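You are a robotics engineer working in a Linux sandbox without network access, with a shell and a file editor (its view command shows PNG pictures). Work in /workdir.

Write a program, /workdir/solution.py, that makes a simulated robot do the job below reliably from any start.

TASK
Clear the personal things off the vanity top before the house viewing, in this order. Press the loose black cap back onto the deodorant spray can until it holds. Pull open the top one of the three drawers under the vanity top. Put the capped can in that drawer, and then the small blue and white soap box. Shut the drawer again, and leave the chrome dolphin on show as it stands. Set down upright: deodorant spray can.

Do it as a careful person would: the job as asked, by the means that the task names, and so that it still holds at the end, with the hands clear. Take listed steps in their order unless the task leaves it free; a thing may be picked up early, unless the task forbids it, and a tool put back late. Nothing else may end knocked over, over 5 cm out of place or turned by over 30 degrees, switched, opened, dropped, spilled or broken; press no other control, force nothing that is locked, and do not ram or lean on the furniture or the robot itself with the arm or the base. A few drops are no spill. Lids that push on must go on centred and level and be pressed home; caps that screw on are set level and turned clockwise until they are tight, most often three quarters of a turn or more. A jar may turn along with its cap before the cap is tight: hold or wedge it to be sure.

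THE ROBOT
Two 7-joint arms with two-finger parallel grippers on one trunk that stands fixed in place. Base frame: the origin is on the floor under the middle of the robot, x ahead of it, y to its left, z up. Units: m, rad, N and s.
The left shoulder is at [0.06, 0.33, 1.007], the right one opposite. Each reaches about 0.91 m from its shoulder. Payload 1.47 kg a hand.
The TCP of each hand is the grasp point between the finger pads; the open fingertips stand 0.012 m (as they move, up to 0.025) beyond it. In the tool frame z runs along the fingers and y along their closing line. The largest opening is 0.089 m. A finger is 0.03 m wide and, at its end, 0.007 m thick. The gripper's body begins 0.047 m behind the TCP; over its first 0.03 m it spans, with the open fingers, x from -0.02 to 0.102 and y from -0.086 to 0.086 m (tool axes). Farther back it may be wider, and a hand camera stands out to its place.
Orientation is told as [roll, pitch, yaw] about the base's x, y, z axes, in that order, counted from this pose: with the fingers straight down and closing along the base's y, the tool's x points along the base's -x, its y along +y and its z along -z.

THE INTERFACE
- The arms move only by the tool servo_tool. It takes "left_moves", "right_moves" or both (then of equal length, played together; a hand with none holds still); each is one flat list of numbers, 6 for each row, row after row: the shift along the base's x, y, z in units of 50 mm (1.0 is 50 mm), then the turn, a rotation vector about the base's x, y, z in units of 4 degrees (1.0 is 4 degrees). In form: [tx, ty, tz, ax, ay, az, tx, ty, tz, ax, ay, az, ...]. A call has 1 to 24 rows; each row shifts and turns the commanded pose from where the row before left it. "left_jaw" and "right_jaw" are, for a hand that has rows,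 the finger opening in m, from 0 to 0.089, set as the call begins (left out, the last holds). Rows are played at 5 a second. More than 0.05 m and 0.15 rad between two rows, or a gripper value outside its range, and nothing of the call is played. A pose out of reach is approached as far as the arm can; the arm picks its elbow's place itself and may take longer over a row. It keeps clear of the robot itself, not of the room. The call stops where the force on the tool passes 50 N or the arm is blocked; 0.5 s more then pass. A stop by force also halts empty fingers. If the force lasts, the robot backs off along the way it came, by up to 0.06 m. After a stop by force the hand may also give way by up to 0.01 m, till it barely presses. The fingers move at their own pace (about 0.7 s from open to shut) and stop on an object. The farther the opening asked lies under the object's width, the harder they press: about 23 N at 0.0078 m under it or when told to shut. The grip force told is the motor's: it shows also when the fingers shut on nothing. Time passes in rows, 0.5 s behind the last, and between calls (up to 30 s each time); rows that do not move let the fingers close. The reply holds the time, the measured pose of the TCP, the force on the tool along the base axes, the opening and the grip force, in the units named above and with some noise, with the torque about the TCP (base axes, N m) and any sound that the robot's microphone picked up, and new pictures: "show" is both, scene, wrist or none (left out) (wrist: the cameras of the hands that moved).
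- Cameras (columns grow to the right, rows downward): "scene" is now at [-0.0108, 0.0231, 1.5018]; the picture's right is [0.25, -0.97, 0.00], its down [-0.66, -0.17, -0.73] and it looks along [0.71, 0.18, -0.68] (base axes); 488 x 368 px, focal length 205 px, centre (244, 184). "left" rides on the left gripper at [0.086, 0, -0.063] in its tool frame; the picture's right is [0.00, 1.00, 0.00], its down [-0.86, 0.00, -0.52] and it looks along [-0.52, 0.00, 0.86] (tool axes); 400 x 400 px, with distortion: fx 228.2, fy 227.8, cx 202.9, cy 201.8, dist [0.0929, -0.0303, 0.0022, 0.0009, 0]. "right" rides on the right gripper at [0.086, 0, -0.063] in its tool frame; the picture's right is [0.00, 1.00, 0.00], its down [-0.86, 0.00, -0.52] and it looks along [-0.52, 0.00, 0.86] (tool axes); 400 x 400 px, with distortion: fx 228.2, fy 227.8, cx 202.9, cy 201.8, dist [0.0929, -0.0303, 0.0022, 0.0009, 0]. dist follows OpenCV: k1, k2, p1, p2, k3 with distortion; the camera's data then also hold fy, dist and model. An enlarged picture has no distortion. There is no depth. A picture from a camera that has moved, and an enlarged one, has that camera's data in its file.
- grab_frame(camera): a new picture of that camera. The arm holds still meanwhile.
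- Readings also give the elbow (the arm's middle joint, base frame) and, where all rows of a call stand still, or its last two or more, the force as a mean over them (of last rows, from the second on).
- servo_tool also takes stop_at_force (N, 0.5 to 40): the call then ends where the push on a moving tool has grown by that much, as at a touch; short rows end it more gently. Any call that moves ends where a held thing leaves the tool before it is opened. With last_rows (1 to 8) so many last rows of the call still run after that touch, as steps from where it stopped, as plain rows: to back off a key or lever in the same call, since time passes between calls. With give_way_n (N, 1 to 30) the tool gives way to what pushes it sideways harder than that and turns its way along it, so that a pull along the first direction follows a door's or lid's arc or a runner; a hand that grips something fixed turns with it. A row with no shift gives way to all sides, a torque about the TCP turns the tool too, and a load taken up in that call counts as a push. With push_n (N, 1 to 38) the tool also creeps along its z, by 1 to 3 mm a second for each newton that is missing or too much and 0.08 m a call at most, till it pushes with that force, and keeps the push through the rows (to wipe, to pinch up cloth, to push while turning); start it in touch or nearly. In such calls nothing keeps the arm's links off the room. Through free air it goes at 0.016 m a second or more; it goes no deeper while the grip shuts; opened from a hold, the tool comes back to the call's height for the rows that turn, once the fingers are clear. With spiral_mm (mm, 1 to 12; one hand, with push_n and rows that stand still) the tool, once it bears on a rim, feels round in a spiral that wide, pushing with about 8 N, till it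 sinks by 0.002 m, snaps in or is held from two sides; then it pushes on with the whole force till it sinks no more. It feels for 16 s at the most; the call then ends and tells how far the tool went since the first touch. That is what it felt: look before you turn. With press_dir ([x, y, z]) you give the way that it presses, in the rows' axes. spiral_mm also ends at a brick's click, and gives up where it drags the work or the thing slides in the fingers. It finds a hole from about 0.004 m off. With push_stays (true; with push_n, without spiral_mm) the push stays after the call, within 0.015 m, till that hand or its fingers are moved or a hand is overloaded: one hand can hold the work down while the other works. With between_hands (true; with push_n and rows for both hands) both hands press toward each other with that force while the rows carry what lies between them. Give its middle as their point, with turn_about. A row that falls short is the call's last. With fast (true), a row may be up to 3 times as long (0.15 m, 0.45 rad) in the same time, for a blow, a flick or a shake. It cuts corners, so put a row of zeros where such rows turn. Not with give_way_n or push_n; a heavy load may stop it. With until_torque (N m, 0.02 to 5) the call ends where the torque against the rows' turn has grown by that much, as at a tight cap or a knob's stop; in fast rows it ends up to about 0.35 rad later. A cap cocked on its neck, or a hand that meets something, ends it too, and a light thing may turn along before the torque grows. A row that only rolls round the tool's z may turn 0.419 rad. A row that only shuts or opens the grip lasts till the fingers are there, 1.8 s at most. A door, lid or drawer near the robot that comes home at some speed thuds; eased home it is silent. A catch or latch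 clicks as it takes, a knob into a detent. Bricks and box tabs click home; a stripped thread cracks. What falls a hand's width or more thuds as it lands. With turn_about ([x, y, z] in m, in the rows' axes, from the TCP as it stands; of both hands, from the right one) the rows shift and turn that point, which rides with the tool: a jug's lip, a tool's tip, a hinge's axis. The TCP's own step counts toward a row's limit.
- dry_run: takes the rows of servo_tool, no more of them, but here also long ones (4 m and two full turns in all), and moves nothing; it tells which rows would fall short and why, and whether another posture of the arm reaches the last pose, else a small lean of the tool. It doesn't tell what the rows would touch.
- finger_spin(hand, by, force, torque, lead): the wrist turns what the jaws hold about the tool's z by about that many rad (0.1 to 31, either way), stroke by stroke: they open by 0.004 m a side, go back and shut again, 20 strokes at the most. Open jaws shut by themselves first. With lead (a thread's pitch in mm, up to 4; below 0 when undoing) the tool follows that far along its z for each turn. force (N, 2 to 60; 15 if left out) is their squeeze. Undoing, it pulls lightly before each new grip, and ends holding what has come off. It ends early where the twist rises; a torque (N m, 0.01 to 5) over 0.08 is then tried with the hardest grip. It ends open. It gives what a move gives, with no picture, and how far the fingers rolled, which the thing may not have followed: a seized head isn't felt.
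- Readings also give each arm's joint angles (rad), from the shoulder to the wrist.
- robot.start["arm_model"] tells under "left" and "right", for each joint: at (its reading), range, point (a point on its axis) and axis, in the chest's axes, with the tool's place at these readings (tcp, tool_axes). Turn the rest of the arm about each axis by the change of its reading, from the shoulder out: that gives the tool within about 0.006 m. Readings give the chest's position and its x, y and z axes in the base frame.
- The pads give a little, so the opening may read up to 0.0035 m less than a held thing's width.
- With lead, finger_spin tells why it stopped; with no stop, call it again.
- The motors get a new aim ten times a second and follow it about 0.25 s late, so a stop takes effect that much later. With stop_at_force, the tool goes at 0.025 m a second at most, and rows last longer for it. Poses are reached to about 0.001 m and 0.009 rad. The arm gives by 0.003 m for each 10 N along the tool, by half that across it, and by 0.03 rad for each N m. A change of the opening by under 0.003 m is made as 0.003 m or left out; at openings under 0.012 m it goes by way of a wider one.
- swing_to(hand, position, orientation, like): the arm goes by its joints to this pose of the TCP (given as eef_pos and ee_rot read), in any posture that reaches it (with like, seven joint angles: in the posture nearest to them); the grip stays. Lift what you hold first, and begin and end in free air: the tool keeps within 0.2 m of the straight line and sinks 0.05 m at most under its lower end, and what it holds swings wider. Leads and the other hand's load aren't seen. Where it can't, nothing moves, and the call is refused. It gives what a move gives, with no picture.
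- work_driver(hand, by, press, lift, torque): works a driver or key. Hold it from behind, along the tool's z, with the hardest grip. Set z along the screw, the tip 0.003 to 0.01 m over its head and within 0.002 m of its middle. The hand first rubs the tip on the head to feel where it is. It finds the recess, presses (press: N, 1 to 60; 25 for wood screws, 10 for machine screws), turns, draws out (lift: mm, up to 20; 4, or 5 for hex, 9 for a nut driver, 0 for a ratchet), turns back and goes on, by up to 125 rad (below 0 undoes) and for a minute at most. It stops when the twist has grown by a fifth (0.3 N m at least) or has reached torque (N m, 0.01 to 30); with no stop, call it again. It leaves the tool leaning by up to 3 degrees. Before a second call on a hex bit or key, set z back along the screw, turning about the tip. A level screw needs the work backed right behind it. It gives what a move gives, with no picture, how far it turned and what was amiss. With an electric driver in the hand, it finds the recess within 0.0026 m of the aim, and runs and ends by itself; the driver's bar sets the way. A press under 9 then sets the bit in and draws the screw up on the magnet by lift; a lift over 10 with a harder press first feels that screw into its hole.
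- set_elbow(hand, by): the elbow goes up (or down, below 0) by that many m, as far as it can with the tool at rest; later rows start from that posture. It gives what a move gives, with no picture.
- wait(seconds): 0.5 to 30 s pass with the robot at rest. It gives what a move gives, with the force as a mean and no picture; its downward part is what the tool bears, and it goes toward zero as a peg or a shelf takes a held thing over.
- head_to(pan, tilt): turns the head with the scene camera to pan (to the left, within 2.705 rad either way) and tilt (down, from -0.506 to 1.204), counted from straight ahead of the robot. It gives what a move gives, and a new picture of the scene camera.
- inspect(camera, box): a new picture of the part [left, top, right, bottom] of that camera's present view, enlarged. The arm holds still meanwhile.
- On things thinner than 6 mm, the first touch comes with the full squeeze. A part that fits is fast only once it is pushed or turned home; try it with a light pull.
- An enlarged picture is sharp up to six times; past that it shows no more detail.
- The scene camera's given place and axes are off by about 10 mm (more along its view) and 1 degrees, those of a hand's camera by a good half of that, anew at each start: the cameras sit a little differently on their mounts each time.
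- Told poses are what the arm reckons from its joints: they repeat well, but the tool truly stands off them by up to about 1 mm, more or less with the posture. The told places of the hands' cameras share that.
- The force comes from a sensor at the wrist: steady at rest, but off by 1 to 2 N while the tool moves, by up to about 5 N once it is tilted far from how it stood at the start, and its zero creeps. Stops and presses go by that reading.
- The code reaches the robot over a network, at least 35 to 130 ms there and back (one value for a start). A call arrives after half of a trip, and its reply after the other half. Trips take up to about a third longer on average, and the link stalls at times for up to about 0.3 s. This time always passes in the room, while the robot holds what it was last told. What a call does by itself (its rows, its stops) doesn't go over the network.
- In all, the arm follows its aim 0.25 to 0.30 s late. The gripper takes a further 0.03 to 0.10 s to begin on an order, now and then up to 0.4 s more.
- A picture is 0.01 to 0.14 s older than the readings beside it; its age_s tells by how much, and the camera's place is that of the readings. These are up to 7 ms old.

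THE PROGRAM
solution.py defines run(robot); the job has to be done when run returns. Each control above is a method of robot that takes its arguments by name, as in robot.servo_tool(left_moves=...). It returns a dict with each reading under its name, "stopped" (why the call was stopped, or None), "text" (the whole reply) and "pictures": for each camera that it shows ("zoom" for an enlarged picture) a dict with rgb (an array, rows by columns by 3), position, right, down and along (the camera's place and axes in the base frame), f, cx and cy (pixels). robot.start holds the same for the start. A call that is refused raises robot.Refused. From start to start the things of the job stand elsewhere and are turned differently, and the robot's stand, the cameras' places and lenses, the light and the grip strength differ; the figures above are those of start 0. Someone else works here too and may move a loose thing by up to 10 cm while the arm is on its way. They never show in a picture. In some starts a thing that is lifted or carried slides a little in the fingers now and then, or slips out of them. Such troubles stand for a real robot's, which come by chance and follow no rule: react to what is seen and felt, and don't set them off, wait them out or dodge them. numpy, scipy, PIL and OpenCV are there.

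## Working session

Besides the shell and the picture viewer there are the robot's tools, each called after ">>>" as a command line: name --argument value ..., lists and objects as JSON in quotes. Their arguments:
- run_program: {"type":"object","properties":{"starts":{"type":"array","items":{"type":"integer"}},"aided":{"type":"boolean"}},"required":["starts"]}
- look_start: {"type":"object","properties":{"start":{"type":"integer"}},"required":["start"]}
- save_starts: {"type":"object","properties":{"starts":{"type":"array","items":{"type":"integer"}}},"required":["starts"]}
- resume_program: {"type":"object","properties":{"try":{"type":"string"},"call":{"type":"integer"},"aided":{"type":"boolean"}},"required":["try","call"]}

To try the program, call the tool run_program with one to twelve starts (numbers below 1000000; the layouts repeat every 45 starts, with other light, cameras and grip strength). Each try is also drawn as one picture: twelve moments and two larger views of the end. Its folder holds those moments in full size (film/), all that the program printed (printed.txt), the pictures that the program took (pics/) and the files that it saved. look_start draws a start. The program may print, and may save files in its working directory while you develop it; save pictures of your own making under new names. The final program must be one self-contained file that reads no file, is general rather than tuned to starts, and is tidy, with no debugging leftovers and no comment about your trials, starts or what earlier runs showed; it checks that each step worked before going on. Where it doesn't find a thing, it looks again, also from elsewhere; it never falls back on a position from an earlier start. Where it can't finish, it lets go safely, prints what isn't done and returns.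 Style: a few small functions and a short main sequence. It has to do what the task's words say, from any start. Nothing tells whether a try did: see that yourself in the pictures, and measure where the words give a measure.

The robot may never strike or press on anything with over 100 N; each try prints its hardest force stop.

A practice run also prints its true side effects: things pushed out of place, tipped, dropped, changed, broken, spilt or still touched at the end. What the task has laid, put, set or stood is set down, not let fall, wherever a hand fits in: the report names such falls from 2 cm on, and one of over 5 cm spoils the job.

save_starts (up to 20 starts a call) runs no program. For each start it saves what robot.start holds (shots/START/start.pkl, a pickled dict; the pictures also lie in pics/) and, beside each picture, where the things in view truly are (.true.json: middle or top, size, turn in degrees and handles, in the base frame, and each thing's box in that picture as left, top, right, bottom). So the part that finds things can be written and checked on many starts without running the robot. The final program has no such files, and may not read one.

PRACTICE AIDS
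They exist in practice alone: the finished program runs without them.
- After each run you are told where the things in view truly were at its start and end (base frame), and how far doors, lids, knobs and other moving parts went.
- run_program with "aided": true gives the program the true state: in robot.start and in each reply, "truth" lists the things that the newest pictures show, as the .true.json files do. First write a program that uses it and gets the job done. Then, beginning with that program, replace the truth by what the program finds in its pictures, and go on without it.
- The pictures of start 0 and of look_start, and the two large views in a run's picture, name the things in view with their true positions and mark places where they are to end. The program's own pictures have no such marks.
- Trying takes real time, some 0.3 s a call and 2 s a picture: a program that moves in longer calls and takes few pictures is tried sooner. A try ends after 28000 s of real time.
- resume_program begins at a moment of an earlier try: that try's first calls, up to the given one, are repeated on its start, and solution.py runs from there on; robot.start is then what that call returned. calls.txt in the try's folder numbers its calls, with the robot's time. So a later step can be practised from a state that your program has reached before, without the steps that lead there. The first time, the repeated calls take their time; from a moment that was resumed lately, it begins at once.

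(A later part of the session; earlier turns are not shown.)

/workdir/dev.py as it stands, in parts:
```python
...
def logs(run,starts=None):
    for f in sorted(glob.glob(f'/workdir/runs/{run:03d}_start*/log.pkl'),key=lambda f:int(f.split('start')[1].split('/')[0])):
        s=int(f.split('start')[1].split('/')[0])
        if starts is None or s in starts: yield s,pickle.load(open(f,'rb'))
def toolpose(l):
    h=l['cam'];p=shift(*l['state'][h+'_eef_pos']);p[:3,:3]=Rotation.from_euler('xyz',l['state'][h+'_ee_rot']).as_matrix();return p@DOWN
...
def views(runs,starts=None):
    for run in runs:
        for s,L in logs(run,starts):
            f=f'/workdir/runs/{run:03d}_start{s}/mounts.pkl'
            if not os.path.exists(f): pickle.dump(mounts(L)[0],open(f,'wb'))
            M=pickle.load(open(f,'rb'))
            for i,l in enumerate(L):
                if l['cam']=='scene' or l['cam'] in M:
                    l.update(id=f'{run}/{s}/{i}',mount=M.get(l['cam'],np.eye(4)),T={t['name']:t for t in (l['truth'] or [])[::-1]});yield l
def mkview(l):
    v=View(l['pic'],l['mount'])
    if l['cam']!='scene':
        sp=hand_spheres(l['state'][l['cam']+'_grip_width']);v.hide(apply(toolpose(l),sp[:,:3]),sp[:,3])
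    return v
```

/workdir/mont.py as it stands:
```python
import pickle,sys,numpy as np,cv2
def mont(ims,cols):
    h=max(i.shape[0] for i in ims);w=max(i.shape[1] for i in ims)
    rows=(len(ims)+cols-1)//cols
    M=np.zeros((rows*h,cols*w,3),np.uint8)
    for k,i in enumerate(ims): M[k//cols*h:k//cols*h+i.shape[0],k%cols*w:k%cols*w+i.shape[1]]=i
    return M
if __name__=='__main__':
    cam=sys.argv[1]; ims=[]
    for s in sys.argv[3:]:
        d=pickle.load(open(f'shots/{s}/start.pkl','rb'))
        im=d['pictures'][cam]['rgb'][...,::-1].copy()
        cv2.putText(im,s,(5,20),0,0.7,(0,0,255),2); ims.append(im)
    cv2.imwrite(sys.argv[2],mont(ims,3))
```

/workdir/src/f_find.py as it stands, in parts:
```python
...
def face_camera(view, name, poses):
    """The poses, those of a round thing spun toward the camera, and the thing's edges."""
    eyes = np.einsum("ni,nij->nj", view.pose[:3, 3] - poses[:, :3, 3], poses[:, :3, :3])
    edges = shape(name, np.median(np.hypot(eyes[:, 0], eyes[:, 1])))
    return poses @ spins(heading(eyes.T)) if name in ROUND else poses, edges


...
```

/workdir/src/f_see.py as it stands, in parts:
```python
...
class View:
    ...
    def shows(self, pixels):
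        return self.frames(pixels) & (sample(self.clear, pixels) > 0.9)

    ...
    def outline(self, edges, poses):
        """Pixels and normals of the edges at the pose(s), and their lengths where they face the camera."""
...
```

>>> run_program --starts '[0,5]' --aided true

```text
start 0: the program ran to its end; ended at 1176 s after 514 calls; force stops 0; side effects: none; picture: runs/018_start0/film.png
truly, at the start (base frame, m): deodorant can middle [0.84, -0.035, 0.927], turned 92.0 degrees; vanity top drawer middle [0.793, 0.06, 0.638], slid to 0.0 (shut 0.0, open 0.293); soap box middle [0.851, 0.136, 0.867], turned 96.0 degrees
truly, at the end (base frame, m): deodorant can middle [0.746, -0.042, 0.673], turned -162.0 degrees; vanity top drawer middle [0.793, 0.06, 0.638], slid to -0.0 (shut 0.0, open 0.293); soap box middle [0.791, 0.136, 0.613], turned 104.0 degrees
truly, parts that move: vanity top drawer slides from 0 (shut) to 293 (open) mm: 0 at the start, 0 to 271.9 on the way, -0 at the end; vanity middle drawer slides from 0 (shut) to 293 (open) mm: 0 at the start, 0 to 0 on the way, 0 at the end; side basin cold tap turns from 0 (shut) to 90 (open) degrees: 0 at the start, 0 to 0 on the way, 0 at the end; side basin right door turns from 0 (shut) to 100 (open) degrees: 0 at the start, 0 to 0 on the way, 0 at the end
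 t 1175.9 pics 115 real 850

start 5: the program ran to its end; ended at 1408 s after 538 calls; force stops 0; side effects: none; picture: runs/018_start5/film.png
truly, at the start (base frame, m): deodorant can middle [0.631, -0.075, 0.927], turned -88.0 degrees; vanity top drawer middle [0.693, 0.01, 0.638], slid to 0.0 (shut 0.0, open 0.293); soap box middle [0.644, 0.142, 0.867], turned 110.0 degrees
truly, at the end (base frame, m): deodorant can middle [0.633, -0.076, 0.927], turned -87.0 degrees; vanity top drawer middle [0.413, 0.01, 0.638], slid to 0.2797 (shut 0.0, open 0.293); vanity top drawer top [0.474, 0.01, 0.596], turned -90.0 degrees; soap box middle [0.644, 0.142, 0.867], turned 110.0 degrees; lid middle [0.633, -0.076, 0.994], turned -163.0 degrees; window basin cold tap middle [0.105, -0.928, 0.919], turned to 0.0 degrees (shut 0.0, open 90.0); chrome dolphin middle [0.771, -0.285, 0.918], turned 180.0 degrees
truly, parts that move: vanity top drawer slides from 0 (shut) to 293 (open) mm: 0 at the start, 0 to 279.7 on the way, 279.7 at the end; vanity middle drawer slides from 0 (shut) to 293 (open) mm: 0 at the start, 0 to 0 on the way, 0 at the end; window basin cold tap turns from 0 (shut) to 90 (open) degrees: 0 at the start, 0 to 0 on the way, 0 at the end
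 trouble 344.3 #29 the capped can did not come down where it should
 trouble 523.3 #41 the capped can did not come down where it should
 trouble 737.2 #54 the capped can did not come down where it should
 trouble 955.9 #67 the capped can did not come down where it should
 trouble 1181.5 #80 the capped can did not come down where it should
 trouble 1365.7 #92 the capped can did not come down where it should
 trouble 1407.7 #92 the capped can did not come down where it should
Not done (the capped can did not come down where it should): put the can in, put the soap box in, shut the drawer
 t 1407.7 pics 93 real 1076
```

```bash
cd /workdir; cut -c1-200 runs/018_start5/notes.txt | head -60; echo; grep -v "examine\|track" runs/018_start0/notes.txt | cut -c1-330
```

```text
36 #4 examine can -> can [ 0.104 -0.086  0.85 ] 1.0 0.71 err [-1. -1.] tilt 0
36 #5 examine soap box -> soap box [0.115 0.13  0.85 ] 1.0 0.72 err [-2. -2.] tilt 0
36 #6 examine cap -> cap [ 0.151 -0.21   0.85 ] 1.0 0.82 
36 #7 examine dolphin -> dolphin [ 0.245 -0.295  0.85 ] 1.0 0.68 
36 carry cap ('right', 1.1, [-0.3, -0.3])
71 #8 track cap -> cap [ 0.156 -0.211  0.85 ] 1.0 0.82 err [ 1. -1.] tilt 0
75 #9 track cap -> cap [ 0.155 -0.21   0.85 ] 1.0 0.81 err [ 0. -0.] tilt 0
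78 #10 track cap -> cap [ 0.156 -0.211  0.85 ] 1.0 0.73 err [ 1. -1.] tilt 0
84 #11 in hand cap [-0.3 -0.  -0.6] -0.0  err [array([-1., -0.,  0.])]
84 #12 track can -> can [ 0.107 -0.086  0.85 ] 1.0 0.68 err [ 2. -1.] tilt 0
91 lower True [-0.1  0.3  1.3]
94 heard snap
94 push 17 t: 93.9 | left_eef_pos: [-0.0777, 0.7341, 1.1485] | left_ee_rot: [-0.04, -0.057, 2.557] | left_force: [0.3, 0.3, -0.2] | left_mean force: [0.31, 0.3, -0.21] | left_torque: [-0.05, 0.05, 0.0
97 #12 track can -> capped can [ 0.107 -0.086  0.85 ] 1.0 0 err [ 2. -1.] tilt 0
107 #15 examine capped can -> capped can [ 0.107 -0.083  0.85 ] 1.0 0.82 err [-0.  2.] tilt 0
107 #16 examine soap box -> soap box [0.117 0.134 0.85 ] 1.0 0.72 err [0. 2.] tilt 0
107 #17 examine dolphin -> dolphin [ 0.248 -0.292  0.85 ] 1.0 0.68 
107 slide 0.275 ('right', 10.7, [-0.75])
153 out 0.174
159 slide 0.275 ('left', 0.2, [-0.0])
189 out 0.2749
218 #21 examine capped can -> capped can [ 0.107 -0.083  0.85 ] 1.0 0.81 err [-0.  2.] tilt 0
218 #22 examine soap box -> soap box [0.117 0.134 0.85 ] 1.0 0.72 err [0. 2.] tilt 0
218 #23 examine dolphin -> dolphin [ 0.261 -0.293  0.85 ] 1.0 0.69 
218 carry capped can ('left', 2.0, [0.5, 0.5])
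273 #24 track capped can -> capped can [ 0.107 -0.085  0.85 ] 1.0 0.95 err [-0.  0.] tilt 0
277 #25 track capped can -> capped can [ 0.107 -0.085  0.85 ] 1.0 0.89 err [-0. -0.] tilt 0
280 #26 track capped can -> capped can [ 0.107 -0.087  0.85 ] 1.0 0.55 err [-0. -2.] tilt 0
287 #27 in hand capped can [-14.9  -0.   28.8] -0.0  err [array([ -0.,   0., -27.])]
302 lower False [ -0.2   0.3 -10. ]
307 #28 in hand capped can [  3.4   0.  -11. ] -0.0  err [array([  3.,   0., -16.])]
322 lower False [ 0.   0.3 -9.4]
327 #29 in hand capped can [-7.7 -0.  14.1] -0.0  err [array([  2.,   1., -31.])]
341 lower False [  0.1   0.6 -10.4]
344 FAILED the capped can did not come down where it should
380 #29 in_hand -> capped can [ 0.108 -0.084  0.813] 1.0 0 err [264.  20.] tilt 0
405 #33 examine capped can -> capped can [ 0.108 -0.084  0.85 ] 1.0 0.83 err [-1.  2.] tilt 0
405 #34 examine soap box -> soap box [0.117 0.134 0.85 ] 1.0 0.73 err [-0.  2.] tilt 0
405 #35 examine dolphin -> dolphin [ 0.26  -0.292  0.85 ] 1.0 0.67 
405 carry capped can ('left', 2.0, [0.5, 0.5])
458 #36 track capped can -> capped can [ 0.108 -0.085  0.85 ] 1.0 0.95 err [-1.  1.] tilt 0
462 #37 track capped can -> capped can [ 0.108 -0.086  0.85 ] 1.0 0.89 err [-0.  0.] tilt 0
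465 #38 track capped can -> capped can [ 0.108 -0.088  0.85 ] 1.0 0.61 err [-1. -2.] tilt 0
472 #39 in hand capped can [-29.6   0.   53.5] -0.0  err [array([  1.,  -0., -54.])]
485 lower False [-0.   0.1 -9.7]
490 #40 in hand capped can [ 4.9 -0.  -5. ] -0.0  err [array([ -1.,  -0., -48.])]
503 lower False [  1.1   0.2 -10.2]
507 #41 in hand capped can [-4.7 -0.   7. ] -0.0  err [array([  0.,   0., -57.])]
520 lower False [ 0.   0.2 -9.5]
523 FAILED the capped can did not come down where it should
557 #41 in_hand -> capped can [ 0.108 -0.086  0.787] 1.0 0 err [264.  17.] tilt 0
619 #46 examine capped can -> capped can [ 0.108 -0.084  0.85 ] 1.0 0.82 err [-1.  2.] tilt 0
619 #47 examine soap box -> soap box [0.117 0.134 0.85 ] 1.0 0.72 err [0. 2.] tilt 0
619 #48 examine dolphin -> dolphin [ 0.248 -0.292  0.85 ] 1.0 0.68 
619 carry capped can ('left', 1.8, [0.5, 0.5])
671 #49 track capped can -> capped can [ 0.108 -0.085  0.85 ] 1.0 0.95 err [-1.  1.] tilt 0
675 #50 track capped can -> capped can [ 0.108 -0.086  0.85 ] 1.0 0.89 err [-0.  0.] tilt 0
678 #51 track capped can -> capped can [ 0.108 -0.087  0.85 ] 1.0 0.57 err [-0. -1.] tilt 0
686 #52 in hand capped can [-19.7  -0.   37.2] -0.0  err [array([  0.,  -0., -36.])]
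700 lower False [ 0.3 -0.3 -8.8]

32 carry cap ('right', 1.0, [0.9, 0.9])
81 #11 in hand cap [ 1.2 -0.   0.8] 0.0  err [array([-0.,  1.,  1.])]
88 lower True [-0.2  0.4  1. ]
91 heard snap
91 push 17 t: 91.0 | left_eef_pos: [-0.0777, 0.7343, 1.1483] | left_ee_rot: [-0.04, -0.056, 2.546] | left_force: [0.2, 0.1, -0.1] | left_mean force: [0.12, 0.13, -0.12] | left_torque: [-0.03, 0.02, 0.01] | left_grip_width: 0.0888 | left_finger_force: 0.1 | left_joint angles: [-1.815, -0.201, -0.07, 1.751, -0.017, 1.522, -2.48
102 slide 0.275 ('right', 0.6, [-0.75])
150 out 0.2717
193 carry capped can ('right', 2.3, [0.7, 0.7])
243 #28 in hand capped can [-5.4  0.   2.6] 0.0  err [array([ 3., -2.,  0.])]
258 lower True [ 0.1  0.7 -5.4]
260 #28 in_hand -> capped can [-0.152 -0.105  0.596] 1.0 0 err [ 1. -1.] tilt 0
306 carry soap box None
306 carry soap box None
306 drag soap box ('left', 3.1, [0.8])
346 lower True [ 0.4 -0.5 -0.8]
350 push 5 t: 350.5 | left_eef_pos: [0.6942, 0.2385, 0.8776] | left_ee_rot: [-0.007, 0.805, 2.871] | left_force: [1.4, -0.9, 3.0] | left_torque: [-0.07, -0.03, -0.04] | left_grip_width: 0.0 | left_finger_force: 18.2 | left_joint angles: [-0.197, 0.457, 0.33, 2.176, -0.056, -0.262, -0.166] | left_elbow: [0.234, 0.3469, 1.2481]
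381 carry soap box None
381 carry soap box None
381 drag soap box ('left', 3.1, [0.8])
422 lower True [ 0.6 -0.  -0.6]
426 push 5 t: 426.3 | left_eef_pos: [0.6933, 0.2398, 0.8777] | left_ee_rot: [-0.005, 0.807, 2.875] | left_force: [1.4, -0.3, 3.1] | left_torque: [-0.04, -0.02, -0.02] | left_grip_width: 0.0 | left_finger_force: 18.8 | left_joint angles: [-0.208, 0.456, 0.342, 2.18, -0.042, -0.267, -0.18] | left_elbow: [0.2331, 0.3479, 1.2481]
456 carry soap box None
456 carry soap box None
456 drag soap box ('left', 3.1, [0.8])
495 lower True [-0.4 -0.  -0.9]
499 push 5 t: 499.1 | left_eef_pos: [0.6932, 0.2393, 0.8776] | left_ee_rot: [-0.001, 0.81, 2.871] | left_force: [0.8, -1.3, 3.3] | left_torque: [-0.04, -0.01, -0.01] | left_grip_width: 0.0 | left_finger_force: 18.4 | left_joint angles: [-0.23, 0.461, 0.367, 2.182, -0.038, -0.267, -0.195] | left_elbow: [0.2339, 0.3508, 1.248] | 
528 carry soap box None
528 carry soap box None
528 drag soap box ('left', 3.1, [0.8])
568 lower True [-0.1 -0.6 -0.7]
572 push 5 t: 571.7 | left_eef_pos: [0.6935, 0.2393, 0.8776] | left_ee_rot: [-0.002, 0.803, 2.876] | left_force: [1.2, -0.4, 3.0] | left_torque: [-0.04, 0.0, -0.03] | left_grip_width: 0.0 | left_finger_force: 17.1 | left_joint angles: [-0.206, 0.456, 0.34, 2.176, -0.049, -0.26, -0.173] | left_elbow: [0.2332, 0.3481, 1.248] | ri
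602 carry soap box None
602 carry soap box None
602 drag soap box ('left', 3.1, [0.8])
642 lower True [-0.  -0.4 -0.7]
646 push 5 t: 645.8 | left_eef_pos: [0.6936, 0.2394, 0.8775] | left_ee_rot: [-0.004, 0.803, 2.875] | left_force: [0.2, 0.7, 2.3] | left_torque: [0.0, 0.01, -0.01] | left_grip_width: 0.0 | left_finger_force: 17.9 | left_joint angles: [-0.204, 0.456, 0.335, 2.178, -0.058, -0.26, -0.164] | left_elbow: [0.233, 0.348, 1.248] | right
675 carry soap box None
675 carry soap box None
675 drag soap box ('left', 3.1, [0.8])
715 lower True [ 0.3 -0.1 -0.8]
719 push 5 t: 719.0 | left_eef_pos: [0.6918, 0.2407, 0.8829] | left_ee_rot: [0.002, 0.801, 2.875] | left_force: [0.0, 0.2, 0.5] | left_torque: [-0.02, 0.06, -0.03] | left_grip_width: 0.0 | left_finger_force: 17.1 | left_joint angles: [-0.243, 0.442, 0.374, 2.183, -0.061, -0.243, -0.173] | left_elbow: [0.229, 0.3519, 1.251] | ri
747 carry soap box None
747 carry soap box None
747 drag soap box ('left', 3.1, [0.8])
785 lower True [-0.5 -0.1 -0.9]
789 push 5 t: 788.6 | left_eef_pos: [0.6926, 0.241, 0.8793] | left_ee_rot: [0.0, 0.799, 2.869] | left_force: [0.1, 0.5, 0.3] | left_torque: [-0.05, 0.05, -0.07] | left_grip_width: 0.0 | left_finger_force: 17.5 | left_joint angles: [-0.244, 0.452, 0.375, 2.18, -0.056, -0.248, -0.183] | left_elbow: [0.232, 0.3531, 1.2489] | right
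817 carry soap box None
817 carry soap box None
817 drag soap box ('left', 3.1, [0.8])
857 lower True [ 0.6  0.  -0.7]
861 push 5 t: 861.0 | left_eef_pos: [0.6928, 0.2417, 0.8803] | left_ee_rot: [0.007, 0.803, 2.876] | left_force: [0.1, 0.4, 0.2] | left_torque: [-0.03, 0.05, -0.05] | left_grip_width: 0.0 | left_finger_force: 16.8 | left_joint angles: [-0.253, 0.45, 0.38, 2.182, -0.063, -0.248, -0.175] | left_elbow: [0.2309, 0.354, 1.2489] | rig
890 carry soap box None
890 carry soap box None
890 drag soap box ('left', 3.1, [0.8])
929 lower True [ 0.2  0.4 -0.7]
933 push 5 t: 933.4 | left_eef_pos: [0.6924, 0.2397, 0.8801] | left_ee_rot: [0.0, 0.801, 2.869] | left_force: [0.0, 0.2, 0.5] | left_torque: [-0.04, 0.05, -0.04] | left_grip_width: 0.0 | left_finger_force: 18.5 | left_joint angles: [-0.236, 0.449, 0.372, 2.182, -0.042, -0.248, -0.192] | left_elbow: [0.2311, 0.3521, 1.25] | righ
962 carry soap box None
962 carry soap box None
962 drag soap box ('right', 3.1, [1.0])
992 lower True [ 0.7 -0.  -0.2]
996 push 5 t: 995.6 | left_eef_pos: [-0.0772, 0.7337, 1.1483] | left_ee_rot: [0.06, 0.037, -0.231] | left_force: [0.3, 0.5, 0.1] | left_torque: [-0.09, 0.03, -0.01] | left_grip_width: 0.0888 | left_finger_force: 0.0 | left_joint angles: [-1.827, -0.202, -0.061, 1.752, -0.014, 1.522, 1.025] | left_elbow: [0.059, 0.3221, 1.305]
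1040 carry soap box ('left', 1.5, [0.5, 0.5])
1083 #110 in hand soap box [-1.  -0.   3.6] 0.0  err [array([-1., -1., -3.])]
1100 lower True [-0.2 -0.3 -2.9]
1101 #110 in_hand -> soap box [-0.112  0.075  0.596] 1.0 0 err [ 0. -2.] tilt 1
1114 slide 0.0 ('right', 0.4, [-0.75])
1158 heard thud
1158 out 0.0002
1174 out -0.001
```

```bash
cd /workdir && export OMP_NUM_THREADS=1 OPENBLAS_NUM_THREADS=1 && cat >> dev.py <<'E'
def views2(runs,starts=None,name=None):
    for run in runs:
        for s,L in logs(run,starts):
            for i,l in enumerate(L):
                if name is None or l['name'].startswith(name):
                    l.update(id=f'{run}/{s}/{i}',T={t['name']:t for t in (l['truth'] or [])[::-1]});yield l
def draw(v,im,name,P,col=(0,0,255)):
    sp,E=face_camera(v,name,P[None]);px,n,ln=v.outline(E,sp[0])
    for p,a,ok in zip(px,ln,v.shows(px)):
        if a>0 and abs(p).max()<9999: cv2.circle(im,(p-.5).round().astype(int).tolist(),1,col if ok else (255,200,0),-1)
def bgr(l,txt=''):
    im=l['pic']['rgb'][...,::-1].copy();cv2.putText(im,l['id']+' '+l['name']+' '+txt,(5,15),0,.5,(0,0,255));return im
E
python - <<'E'
from dev import *
ims=[]
for l in views2([18],name='in_hand'):
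    if l['id'] not in('18/0/11','18/0/28','18/0/110','18/5/11','18/5/27','18/5/39'): continue
    v=mkview(l);im=bgr(l);n,h=l['load'];draw(v,im,n,toolpose(l)@np.linalg.inv(h));ims.append(im)
for l in views2([18],[5],'track'):
    if l['id'] in('18/5/26','18/5/38'): v=mkview(l);im=bgr(l);draw(v,im,'capped can',l['things']['capped can']);ims.append(im)
cv2.imwrite('v/a.png',mont(ims,4))
E
```

```text
(no output)
```

View /workdir/v/a.png

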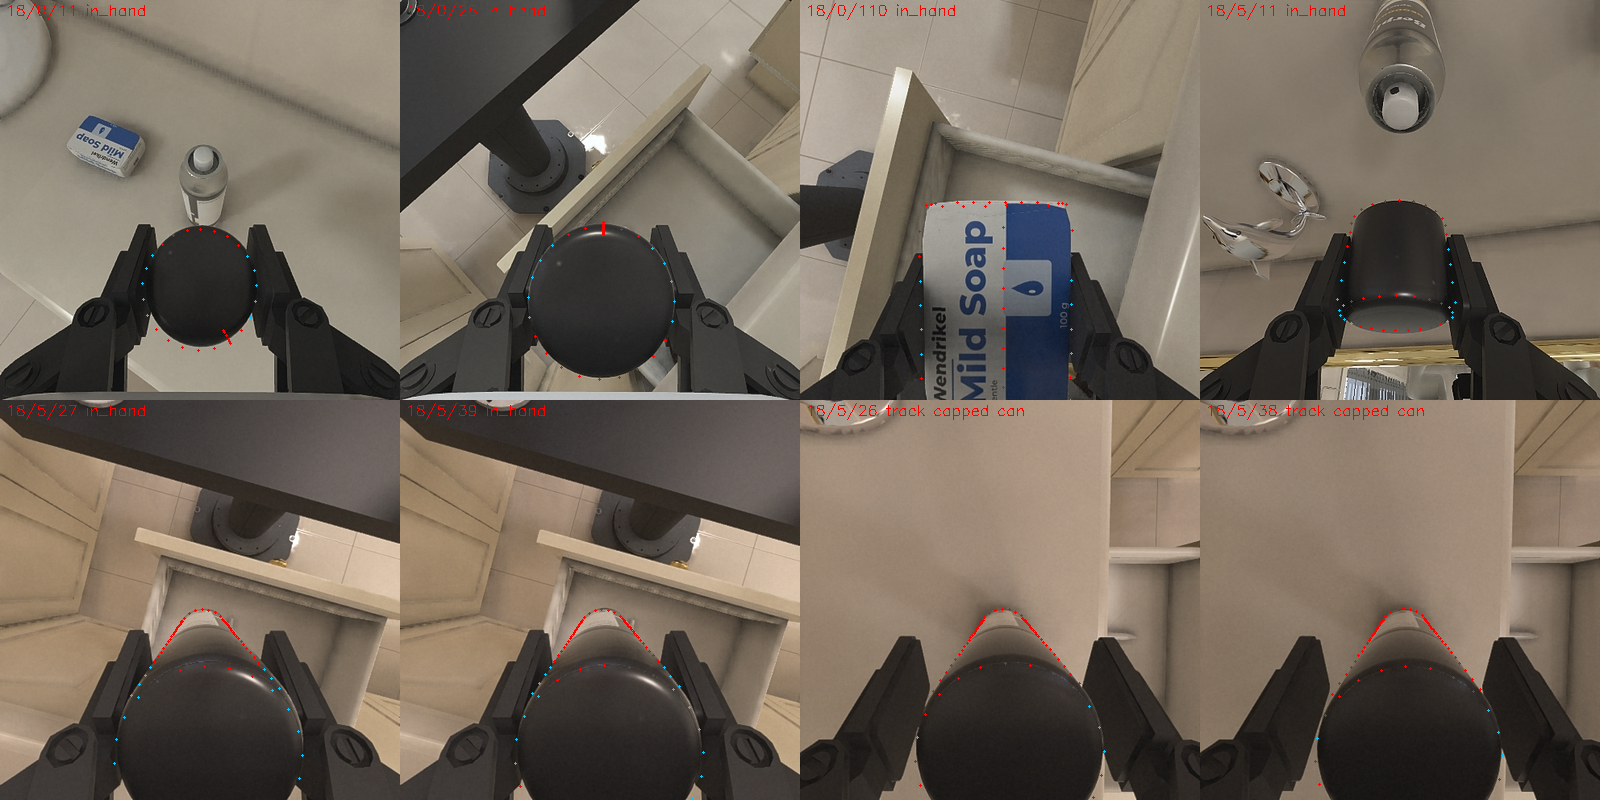

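```bash
cd /workdir && wc -l src/* && cat build.sh && cat devtail.py
```

```text
  100 src/a_base.py
   88 src/b_arm.py
  134 src/c_room.py
  284 src/d_plan.py
   55 src/e_body.py
  129 src/f_eyes.py
  207 src/f_find.py
  159 src/f_see.py
  296 src/g_job.py
 1452 total
#!/bin/sh
# build.sh [dev]: concatenate the parts into solution.py
cd /workdir
python - "$1" <<'P'
import sys
parts='a_base b_arm c_room d_plan e_body f_see f_find f_eyes g_job'.split()
s='\n\n\n'.join(open(f'src/{p}.py').read().strip('\n') for p in parts)+'\n'
open('final.py','w').write(s)
open('solution.py','w').write(s+(open('devtail.py').read() if sys.argv[1] else ''))
P

# ======== development only ========
import pickle,sys,traceback,time
LOG=[];NOTE=[];JOB=[]
def note(*a): NOTE.append(f"{JOB[0].body.state['t']:.0f} "+' '.join(str(x) for x in a))
def wrap(cls,name,after):
    f=getattr(cls,name) if cls else globals()[name]
    def g(*a,**k):
        r=f(*a,**k);after(r,*a,**k);return r
    setattr(cls,name,g) if cls else globals().__setitem__(name,g)
wrap(Hands,'__init__',lambda r,s,robot:JOB.append(s))
def _call(r,s,control,**a):
    if control in('inspect','head_to'):
        J=JOB[0];cam=a.get('camera','scene');fr=sys._getframe(2);st=[]
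        while fr and len(st)<3:
            if fr.f_code.co_name not in('g','look','<listcomp>','<lambda>'): st.append(fr.f_code.co_name+(' '+str(fr.f_locals['name']) if 'name' in fr.f_locals and not st else ''))
            fr=fr.f_back
        M=J.eyes.mounts.get(cam)
        LOG.append(dict(name=st[0],cam=cam,pic=r['pictures'].get('zoom') or r['pictures'][cam],state={k:v for k,v in s.state.items() if k not in('pictures','text','truth','arm_model')},truth=r.get('truth'),
          vanity=J.room.vanity,out=J.room.out,things=dict(J.room.things),load=J.load and tuple(J.load),brushes=[tuple(b) for b in J.room.brushes],
          mount=moved(np.average([x for x,_ in M],0,[m**-4 for _,m in M])) if M else np.eye(4)))
    if r.get('stopped') and 'as much as was asked' not in r['stopped']: note('STOP',r['stopped'][:150]);print(' STOP',s.state['t'],r['stopped'][:120])
    if r.get('heard'): note('heard',r['heard'])
    for k in r:
        if 'reach' in k or 'short' in k: note('REACH',k,r[k])
    if control=='servo_tool' and 'push_n' in a: note('push',a['push_n'],r['text'][:300].replace('\n',' | '))
wrap(Body,'call',_call)
def _best(r,s,name,places,stance): LOG[-1].setdefault('scores',[]).append((name,round(float(r[0]),2),r[1]))
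wrap(Clues,'best',_best)
def _note(r,s,name,pose):
    V=np.linalg.inv(s.vanity)@pose;e=''
    for t in (LOG[-1]['truth'] or []):
        if t['name']=={'cap':'lid','can':'deodorant can','capped can':'deodorant can','dolphin':'chrome dolphin'}.get(name,name): e=f"err {((middle(name,pose)-t['centre'])[:2]*1e3).round()} tilt {t['tilt']}"
    note(f'#{len(LOG)-1}',LOG[-1]['name'],'->',name,foot(name,V).round(3),V[2,2].round(1),max([x[1] for x in LOG[-1].get('scores',[]) if x[0]==name] or [0]),e)
wrap(Room,'note',_note)
wrap(Room,'slide_to',lambda r,s,out: note('out',round(out,4)) if sys._getframe(2).f_code.co_name!='slide_with' else 0)
def _hand(r,view,name,tool,hold):
    d=np.linalg.inv(tool)@(tool@np.linalg.inv(r));d0=np.linalg.inv(hold)
    e=[((middle(name,tool@np.linalg.inv(r))-t['centre'])*1e3).round() for t in (LOG[-1]['truth'] or []) if t['name']=={'cap':'lid','capped can':'deodorant can','can':'deodorant can'}.get(name,name)]
    note(f'#{len(LOG)-1} in hand',name,((middle(name,d)-middle(name,d0))*1e3).round(1),difference(d0,d)[1].round(2)[1],'same' if r is hold else '','err',e)
wrap(None,'find_in_hand',_hand)
wrap(Hands,'lower',lambda r,s,pose,above:note('lower',bool(r),((s.pose()-pose)[:3,3]*1e3).round(1)))
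for n in('carry','drag','slide'):
    wrap(Planner,n,lambda r,s,*a,n=n:note(n,a[0],r and (r.hand,round(float(r.cost),1),[round(float(lean(r.poses[k])),2) for k in('pick','place','touch','grip') if k in r.poses])))
_init=Failed.__init__
def _failed(s,*a):
    _init(s,*a);note('FAILED',*a);print(' trouble',JOB[0].body.state['t'],f'#{len(LOG)-1}',str(a[0])[:100])
Failed.__init__=_failed
_run=run
def run(robot):
    t=time.time()
    try: _run(robot)
    except Exception: traceback.print_exc(file=sys.stdout)
    print(' t',JOB[0].body.state['t'],'pics',len(LOG),f'real {time.time()-t:.0f}')
    pickle.dump(LOG,open('log.pkl','wb'));open('notes.txt','w').write('\n'.join(NOTE)+'\n')
```

```bash
cd /workdir && cat src/a_base.py src/b_arm.py src/c_room.py
```

```text
"""Cap the deodorant can, then put it and the soap box away in the vanity's top drawer.

Poses are 4 x 4 matrices in the base frame. The vanity's frame has its origin on the floor
under the top knob, x into the vanity and y to the left along it.
"""
from collections import namedtuple
from contextlib import suppress
from copy import copy

import cv2
import numpy as np
from scipy.ndimage import map_coordinates
from scipy.optimize import least_squares
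from scipy.spatial.transform import Rotation

HANDS = ("left", "right")
OPEN = 0.089

# Sizes of the furniture and of the things (m).
TOP_Z, FLOOR_Z, KNOB_Z = 0.85, 0.596, (0.68, 0.47, 0.26)
RADIUS, CAP_H, CAN_H, CAP_SEAT = 0.024, 0.043, 0.154, 0.123
SOAP = np.array([0.092, 0.062, 0.034])
DOLPHIN = np.array([0.139, 0.064, 0.136])


class Failed(Exception):
    """A step cannot be done."""


# ---------------------------------------------------------------- geometry

def shift(x=0.0, y=0.0, z=0.0):
    pose = np.eye(4)
    pose[:3, 3] = x, y, z
    return pose


def turn(x=0.0, y=0.0, z=0.0):
    pose = np.eye(4)
    pose[:3, :3] = cv2.Rodrigues(np.array([x, y, z], float))[0]
    return pose


def apply(pose, points):
    """The point(s) in the frame of the pose(s)."""
    origin = pose[:3, 3] if pose.ndim == 2 else pose[:, None, :3, 3]
    return np.asarray(points) @ np.swapaxes(pose[..., :3, :3], -1, -2) + origin


def unit(v):
    return v / np.maximum(np.linalg.norm(v, axis=-1, keepdims=True), 1e-12)


def heading(v):
    return np.arctan2(v[1], v[0])


def gap(a, b):
    return np.linalg.norm(a[:3, 3] - b[:3, 3])


def difference(a, b):
    """Shift and rotation vector that lead from pose(s) a to pose(s) b."""
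    rotation = b[..., :3, :3] @ np.swapaxes(a[..., :3, :3], -1, -2)
    return b[..., :3, 3] - a[..., :3, 3], Rotation.from_matrix(rotation).as_rotvec()


def grid(*axes):
    return np.stack(np.meshgrid(*axes, indexing="ij"), -1).reshape(-1, len(axes))


def spins(angles):
    poses = np.tile(np.eye(4), (len(angles), 1, 1))
    poses[:, :3, :3] = Rotation.from_rotvec(np.outer(angles, (0, 0, 1))).as_matrix()
    return poses


def spread_over(places, poses):
    """Each of the poses, shifted to each of the places."""
    poses = np.tile(poses, (len(places), 1, 1, 1))
    poses[..., :3, 3] += places[:, None]
    return poses.reshape(-1, 4, 4)


DOWN = turn(y=np.pi)
TURNS = spins(np.arange(24) * np.pi / 12)


def aim(point, azimuth, tilt, roll=0.0):
    """Tool pose whose fingers lean from straight down toward azimuth; camera ahead at roll 0."""
    return shift(*point) @ turn(z=azimuth) @ turn(y=-tilt) @ turn(z=np.pi + roll) @ DOWN


def at_height(poses, z):
    """The pose(s), raised to z where they are lower."""
    poses = poses.copy()
    poses[..., 2, 3] = np.maximum(poses[..., 2, 3], z)
    return poses


# ---------------------------------------------------------------- arm model

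def hand_spheres(jaw):
    """Spheres [x, y, z, radius] in the tool frame that fill the hand at this opening."""
    y, reach = jaw / 2, 0.013 * np.sqrt(max(0.0, 1 - (jaw / OPEN) ** 2))
    side = [(0.008, y + 0.004, reach, 0.007), (-0.008, y + 0.004, reach, 0.007),
            (0.006, y + 0.005, reach - 0.018, 0.009), (-0.006, y + 0.005, reach - 0.018, 0.009),
            (0, y + 0.012, reach - 0.036, 0.012), (0, y + 0.028, reach - 0.052, 0.014),
            (0, y / 2 + 0.034, -0.072, 0.014), (0, 0.024, -0.074, 0.027), (0, 0.02, -0.1, 0.034)]
    middle = [(0, 0, -0.074, 0.027), (0, 0, -0.13, 0.04), (0, 0, -0.165, 0.041),
              (0, 0, -0.205, 0.045), (0, 0, -0.245, 0.05),
              (0.088, 0, -0.076, 0.022), (0.058, 0, -0.105, 0.012), (-0.043, 0, -0.108, 0.025)]
    return np.array(side + [(a, -b, c, r) for a, b, c, r in side] + middle)


class Arm:
    """Kinematics of one arm, for many postures at once."""

    def __init__(self, start, hand):
        model, chest = start["arm_model"][hand], np.array(start["chest axes"]).T
        self.rest, self.limits = np.array(model["at"]), np.array(model["range"])
        self.points = np.array(model["point"]) @ chest.T + start["chest position"]
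        self.axes = unit(np.array(model["axis"]) @ chest.T)
        self.tool = shift(*(chest @ model["tcp"] + start["chest position"]))
        self.tool[:3, :3] = Rotation.from_matrix(chest @ np.array(model["tool_axes"]).T).as_matrix()
        self.twists = np.zeros((7, 4, 4))
        self.twists[:, :3, :3] = np.cross(np.eye(3), self.axes[:, None])
        self.twists[:, :3, 3] = np.cross(self.points, self.axes)
        self.shoulder, self.sign = self.points[0], np.sign(self.axes[0, 2])
        _, _, upper, elbow, wrist, _, _ = self.points
        along = self.axes[4] * np.sign(self.axes[4] @ (wrist - elbow))
        side = -self.axes[5]
        self.spheres = [(1, (upper + self.shoulder) / 2, 0.08), (2, upper, 0.06), (3, elbow, 0.095),
                        (3, wrist - 0.32 * along, 0.065), (3, wrist - 0.24 * along, 0.055),
                        (4, wrist - 0.17 * along, 0.052), (4, wrist - 0.15 * along + 0.05 * side, 0.05),
                        (4, wrist - 0.11 * along + 0.08 * side, 0.042),
                        (4, wrist - 0.06 * along + 0.085 * side, 0.04),
                        (4, wrist + 0.075 * side, 0.05), (5, wrist, 0.058)]

    def links(self, q):
        """How each link has moved from rest, and the tool's pose."""
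        moves, total = [], np.eye(4)
        for twist, angle in zip(self.twists, (q - self.rest).T[:, :, None, None]):
            total = total @ (np.eye(4) + np.sin(angle) * twist + (1 - np.cos(angle)) * (twist @ twist))
            moves.append(total)
        return np.stack(moves, 1), total @ self.tool

    def solve(self, q, goal, rounds):
        """Least joint motion toward the goal poses, as the servo does it. Returns q and its miss."""
        for left in range(rounds, -1, -1):
            moves, tool = self.links(q)
            offset, rotation = difference(tool, goal)
            error = np.hstack([offset, 0.3 * rotation])
            if left:
                axes = np.einsum("nkij,kj->nki", moves[..., :3, :3], self.axes)
                points = np.einsum("nkij,kj->nki", moves[..., :3, :3], self.points) + moves[..., :3, 3]
                jac = np.concatenate([np.cross(axes, tool[:, None, :3, 3] - points), 0.3 * axes], 2)
                square = jac.transpose(0, 2, 1) @ jac + 1e-4 * np.eye(6)
                step = (jac @ np.linalg.solve(square, error[..., None]))[..., 0]
                q = q + step * np.minimum(1, 0.4 / (np.abs(step).max(1, keepdims=True) + 1e-9))
        return q, np.linalg.norm(error, axis=1)

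    def posture(self, goal, swivel=0.0):
        """Elbow-up postures for the goal poses."""
        wrist = goal[:, :3, 3] - 0.25 * goal[:, :3, 2] - self.shoulder
        q = np.tile([0, 0.3, 0, 1.7, 0, 0.8, 0], (len(goal), 1))
        q[:, 0] = self.sign * np.arctan2(wrist[:, 1], wrist[:, 0]) - 0.7 * swivel
        q[:, 2] = swivel
        moves, tool = self.links(q)
        roll = (difference(tool, goal)[1] * (moves[:, 6, :3, :3] @ self.axes[6])).sum(1)
        q[:, 6] += roll
        q, miss = self.solve(q, goal, 18)
        q[:, ::2] = (q[:, ::2] + np.pi) % (2 * np.pi) - np.pi
        return q, miss

    def body(self, q, jaw, load=None):
        """Centres and radii of the spheres that fill the arm, the hand and its load."""
        moves, tool = self.links(q)
        local = np.broadcast_to(hand_spheres(jaw), (len(q),) + hand_spheres(jaw).shape)
        if load is not None:
            local = np.concatenate([local, load], 1)
        arm = np.stack([moves[:, k, :3, :3] @ p + moves[:, k, :3, 3] for k, p, _ in self.spheres], 1)
        hand = local[..., :3] @ tool[:, :3, :3].transpose(0, 2, 1) + tool[:, None, :3, 3]
        hand[:, len(hand_spheres(jaw)):, 2] += 0.008  # a load may rest on something
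        radii = np.concatenate([[r for _, _, r in self.spheres], local[0, :, 3]])
        return np.concatenate([arm, hand], 1), radii


# ---------------------------------------------------------------- what is in the way

FURNITURE = [  # x, y and z ranges in the vanity's frame
    ((0.0, 0.6), (-1.2, 1.2), (0.78, TOP_Z)),       # top
    ((0.015, 0.6), (0.19, 1.2), (0.0, 0.78)),       # cabinet left of, right of and under the drawer
    ((0.015, 0.6), (-1.2, -0.19), (0.0, 0.78)),
    ((0.0, 0.6), (-0.19, 0.19), (0.0, 0.56)),
    ((0.425, 0.6), (-1.2, 1.2), (TOP_Z, 2.0)),      # mirror wall
    ((-1.0, 0.0), (-1.2, -0.54), (0.0, 0.87)),      # side wing, its taps and its wall
    ((-0.5, 0.0), (-1.2, -0.85), (TOP_Z, 1.04)),
    ((-1.5, 0.6), (-1.2, -1.0), (TOP_Z, 2.0)),
    ((0.04, 0.45), (0.28, 0.83), (TOP_Z, 0.87)),    # basin and its taps
    ((0.27, 0.45), (0.42, 0.68), (TOP_Z, 1.02)),
    ((0.2, 0.45), (-1.0, -0.75), (TOP_Z, 1.3)),     # vase and its flowers
    ((0.05, 0.45), (-1.0, -0.6), (1.3, 2.0)),
    ((-0.45, 0.6), (0.93, 1.4), (0.0, 1.1)),        # chest at the left end
]
DRAWER = [  # the same for the shut drawer: floor, sides, front wall and front panel
    ((0.03, 0.39), (-0.19, 0.19), (0.565, FLOOR_Z)),
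    ((0.03, 0.39), (0.177, 0.195), (0.565, 0.705)),
    ((0.03, 0.39), (-0.195, -0.177), (0.565, 0.705)),
    ((0.028, 0.058), (-0.215, 0.215), (0.565, 0.705)),
    ((0.021, 0.041), (-0.215, 0.215), (0.715, 0.78)),
]
PLATE = ((-0.2, 0.162), (-0.462, 0.462), (0.68, 0.74))
TRUNK = [PLATE, ((-0.13, -0.05), (-0.04, 0.04), (0.74, 1.5)), ((-0.15, 0.06), (-0.1, 0.1), (1.42, 1.6))]
SIZES = {"cap": (2 * RADIUS, 2 * RADIUS, CAP_H), "can": (2 * RADIUS, 2 * RADIUS, CAN_H),
         "capped can": (2 * RADIUS, 2 * RADIUS, CAP_SEAT + CAP_H), "soap box": SOAP, "dolphin": DOLPHIN}
ROUND = ("cap", "can", "capped can")

Solid = namedtuple("Solid", "pose half rounding")  # a box whose edges along its z are rounded


def solid(frame, ranges, rounding=0.0):
    low, high = np.array(ranges, float).T
    return Solid(frame @ shift(*(low + high) / 2), (high - low) / 2 - (rounding, rounding, 0), rounding)


def thing_solid(name, pose, margin=0.0):
    """A thing's pose has its origin in the middle of its foot."""
    x, y, z = SIZES[name]
    rounding = {"soap box": 0.004, "dolphin": 0.02}.get(name, RADIUS) + margin
    x, y = x / 2 + margin, y / 2 + margin
    return solid(pose, ((-x, x), (-y, y), (-margin, z + margin)), rounding)


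def distance(points, body):
    out = np.maximum(np.abs((points - body.pose[:3, 3]) @ body.pose[:3, :3]) - body.half, 0)
    flat = np.maximum(np.hypot(out[..., 0], out[..., 1]) - body.rounding, 0)
    return np.hypot(flat, out[..., 2])


def upright(pose):
    return pose[2, 2] > 0.95


def lying(pose):
    return abs(pose[2, 2]) < 0.7


def middle(name, pose):
    return apply(pose, (0, 0, SIZES[name][2] / 2))


def height(name, pose):
    return np.abs(pose[2, :3]) @ SIZES[name]


def summit(name, pose):
    return middle(name, pose) + (0, 0, height(name, pose) / 2)


def foot(name, pose):
    return middle(name, pose) - (0, 0, height(name, pose) / 2)


def resting(name, pose):
    """A thing that is turned as in the pose and rests on the level at the origin."""
    return shift(*-foot(name, pose)) @ pose


def in_drawer(pose):
    return pose[2, 3] < TOP_Z - 0.05


class Room:
    """What is known so far: the vanity's pose, how far the drawer is out, and the loose things."""

    def __init__(self):
        self.vanity, self.out = None, 0.0
        self.things, self.brushes = {}, []

    def drawer(self):
        return self.vanity @ shift(-self.out)

    def knob(self):
        return self.drawer() @ shift(z=KNOB_Z[0])

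    def ahead(self):
        return heading(self.vanity[:3, 0])

    def note(self, name, pose):
        """Remember where a thing is, and forget the others that it rules out."""
        for other in ("can", "cap") if name == "capped can" else ("capped can",) if name == "can" else ():
            self.things.pop(other, None)
        self.things[name] = pose

    def pulled(self, first, last):
        """How far a move from one pose to another has drawn the drawer out."""
        return (first - last)[:3, 3] @ self.vanity[:3, 0]

    def slide_to(self, out):
        """Move the drawer, and with it the things inside."""
        along = shift(*(self.out - out) * self.vanity[:3, 0])
        self.things = {name: along @ pose if in_drawer(pose) else pose for name, pose in self.things.items()}
        self.out = out

    def loose(self, skip=()):
        return [brush._replace(pose=self.drawer() @ brush.pose) for brush in self.brushes] + [
            thing_solid(name, pose, 0.01 if name == "dolphin" else 0.003)
            for name, pose in self.things.items() if name not in skip]

    def solids(self, skip=()):
        drawer = [] if "drawer" in skip else [solid(self.drawer(), ranges) for ranges in DRAWER]
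        return [solid(self.vanity, ranges) for ranges in FURNITURE] + drawer + self.loose(skip)

    def travel(self):
        """How far the drawer can come out before its front nears the robot's own plate."""
        front = apply(self.vanity, [(0.021, y, 0.71) for y in np.linspace(-0.215, 0.215, 44)])
        plate = solid(np.eye(4), PLATE)
        return next((out for out in np.arange(0.275, 0.1, -0.005)
                     if distance(front - out * self.vanity[:3, 0], plate).min() > 0.008), 0.1)
```

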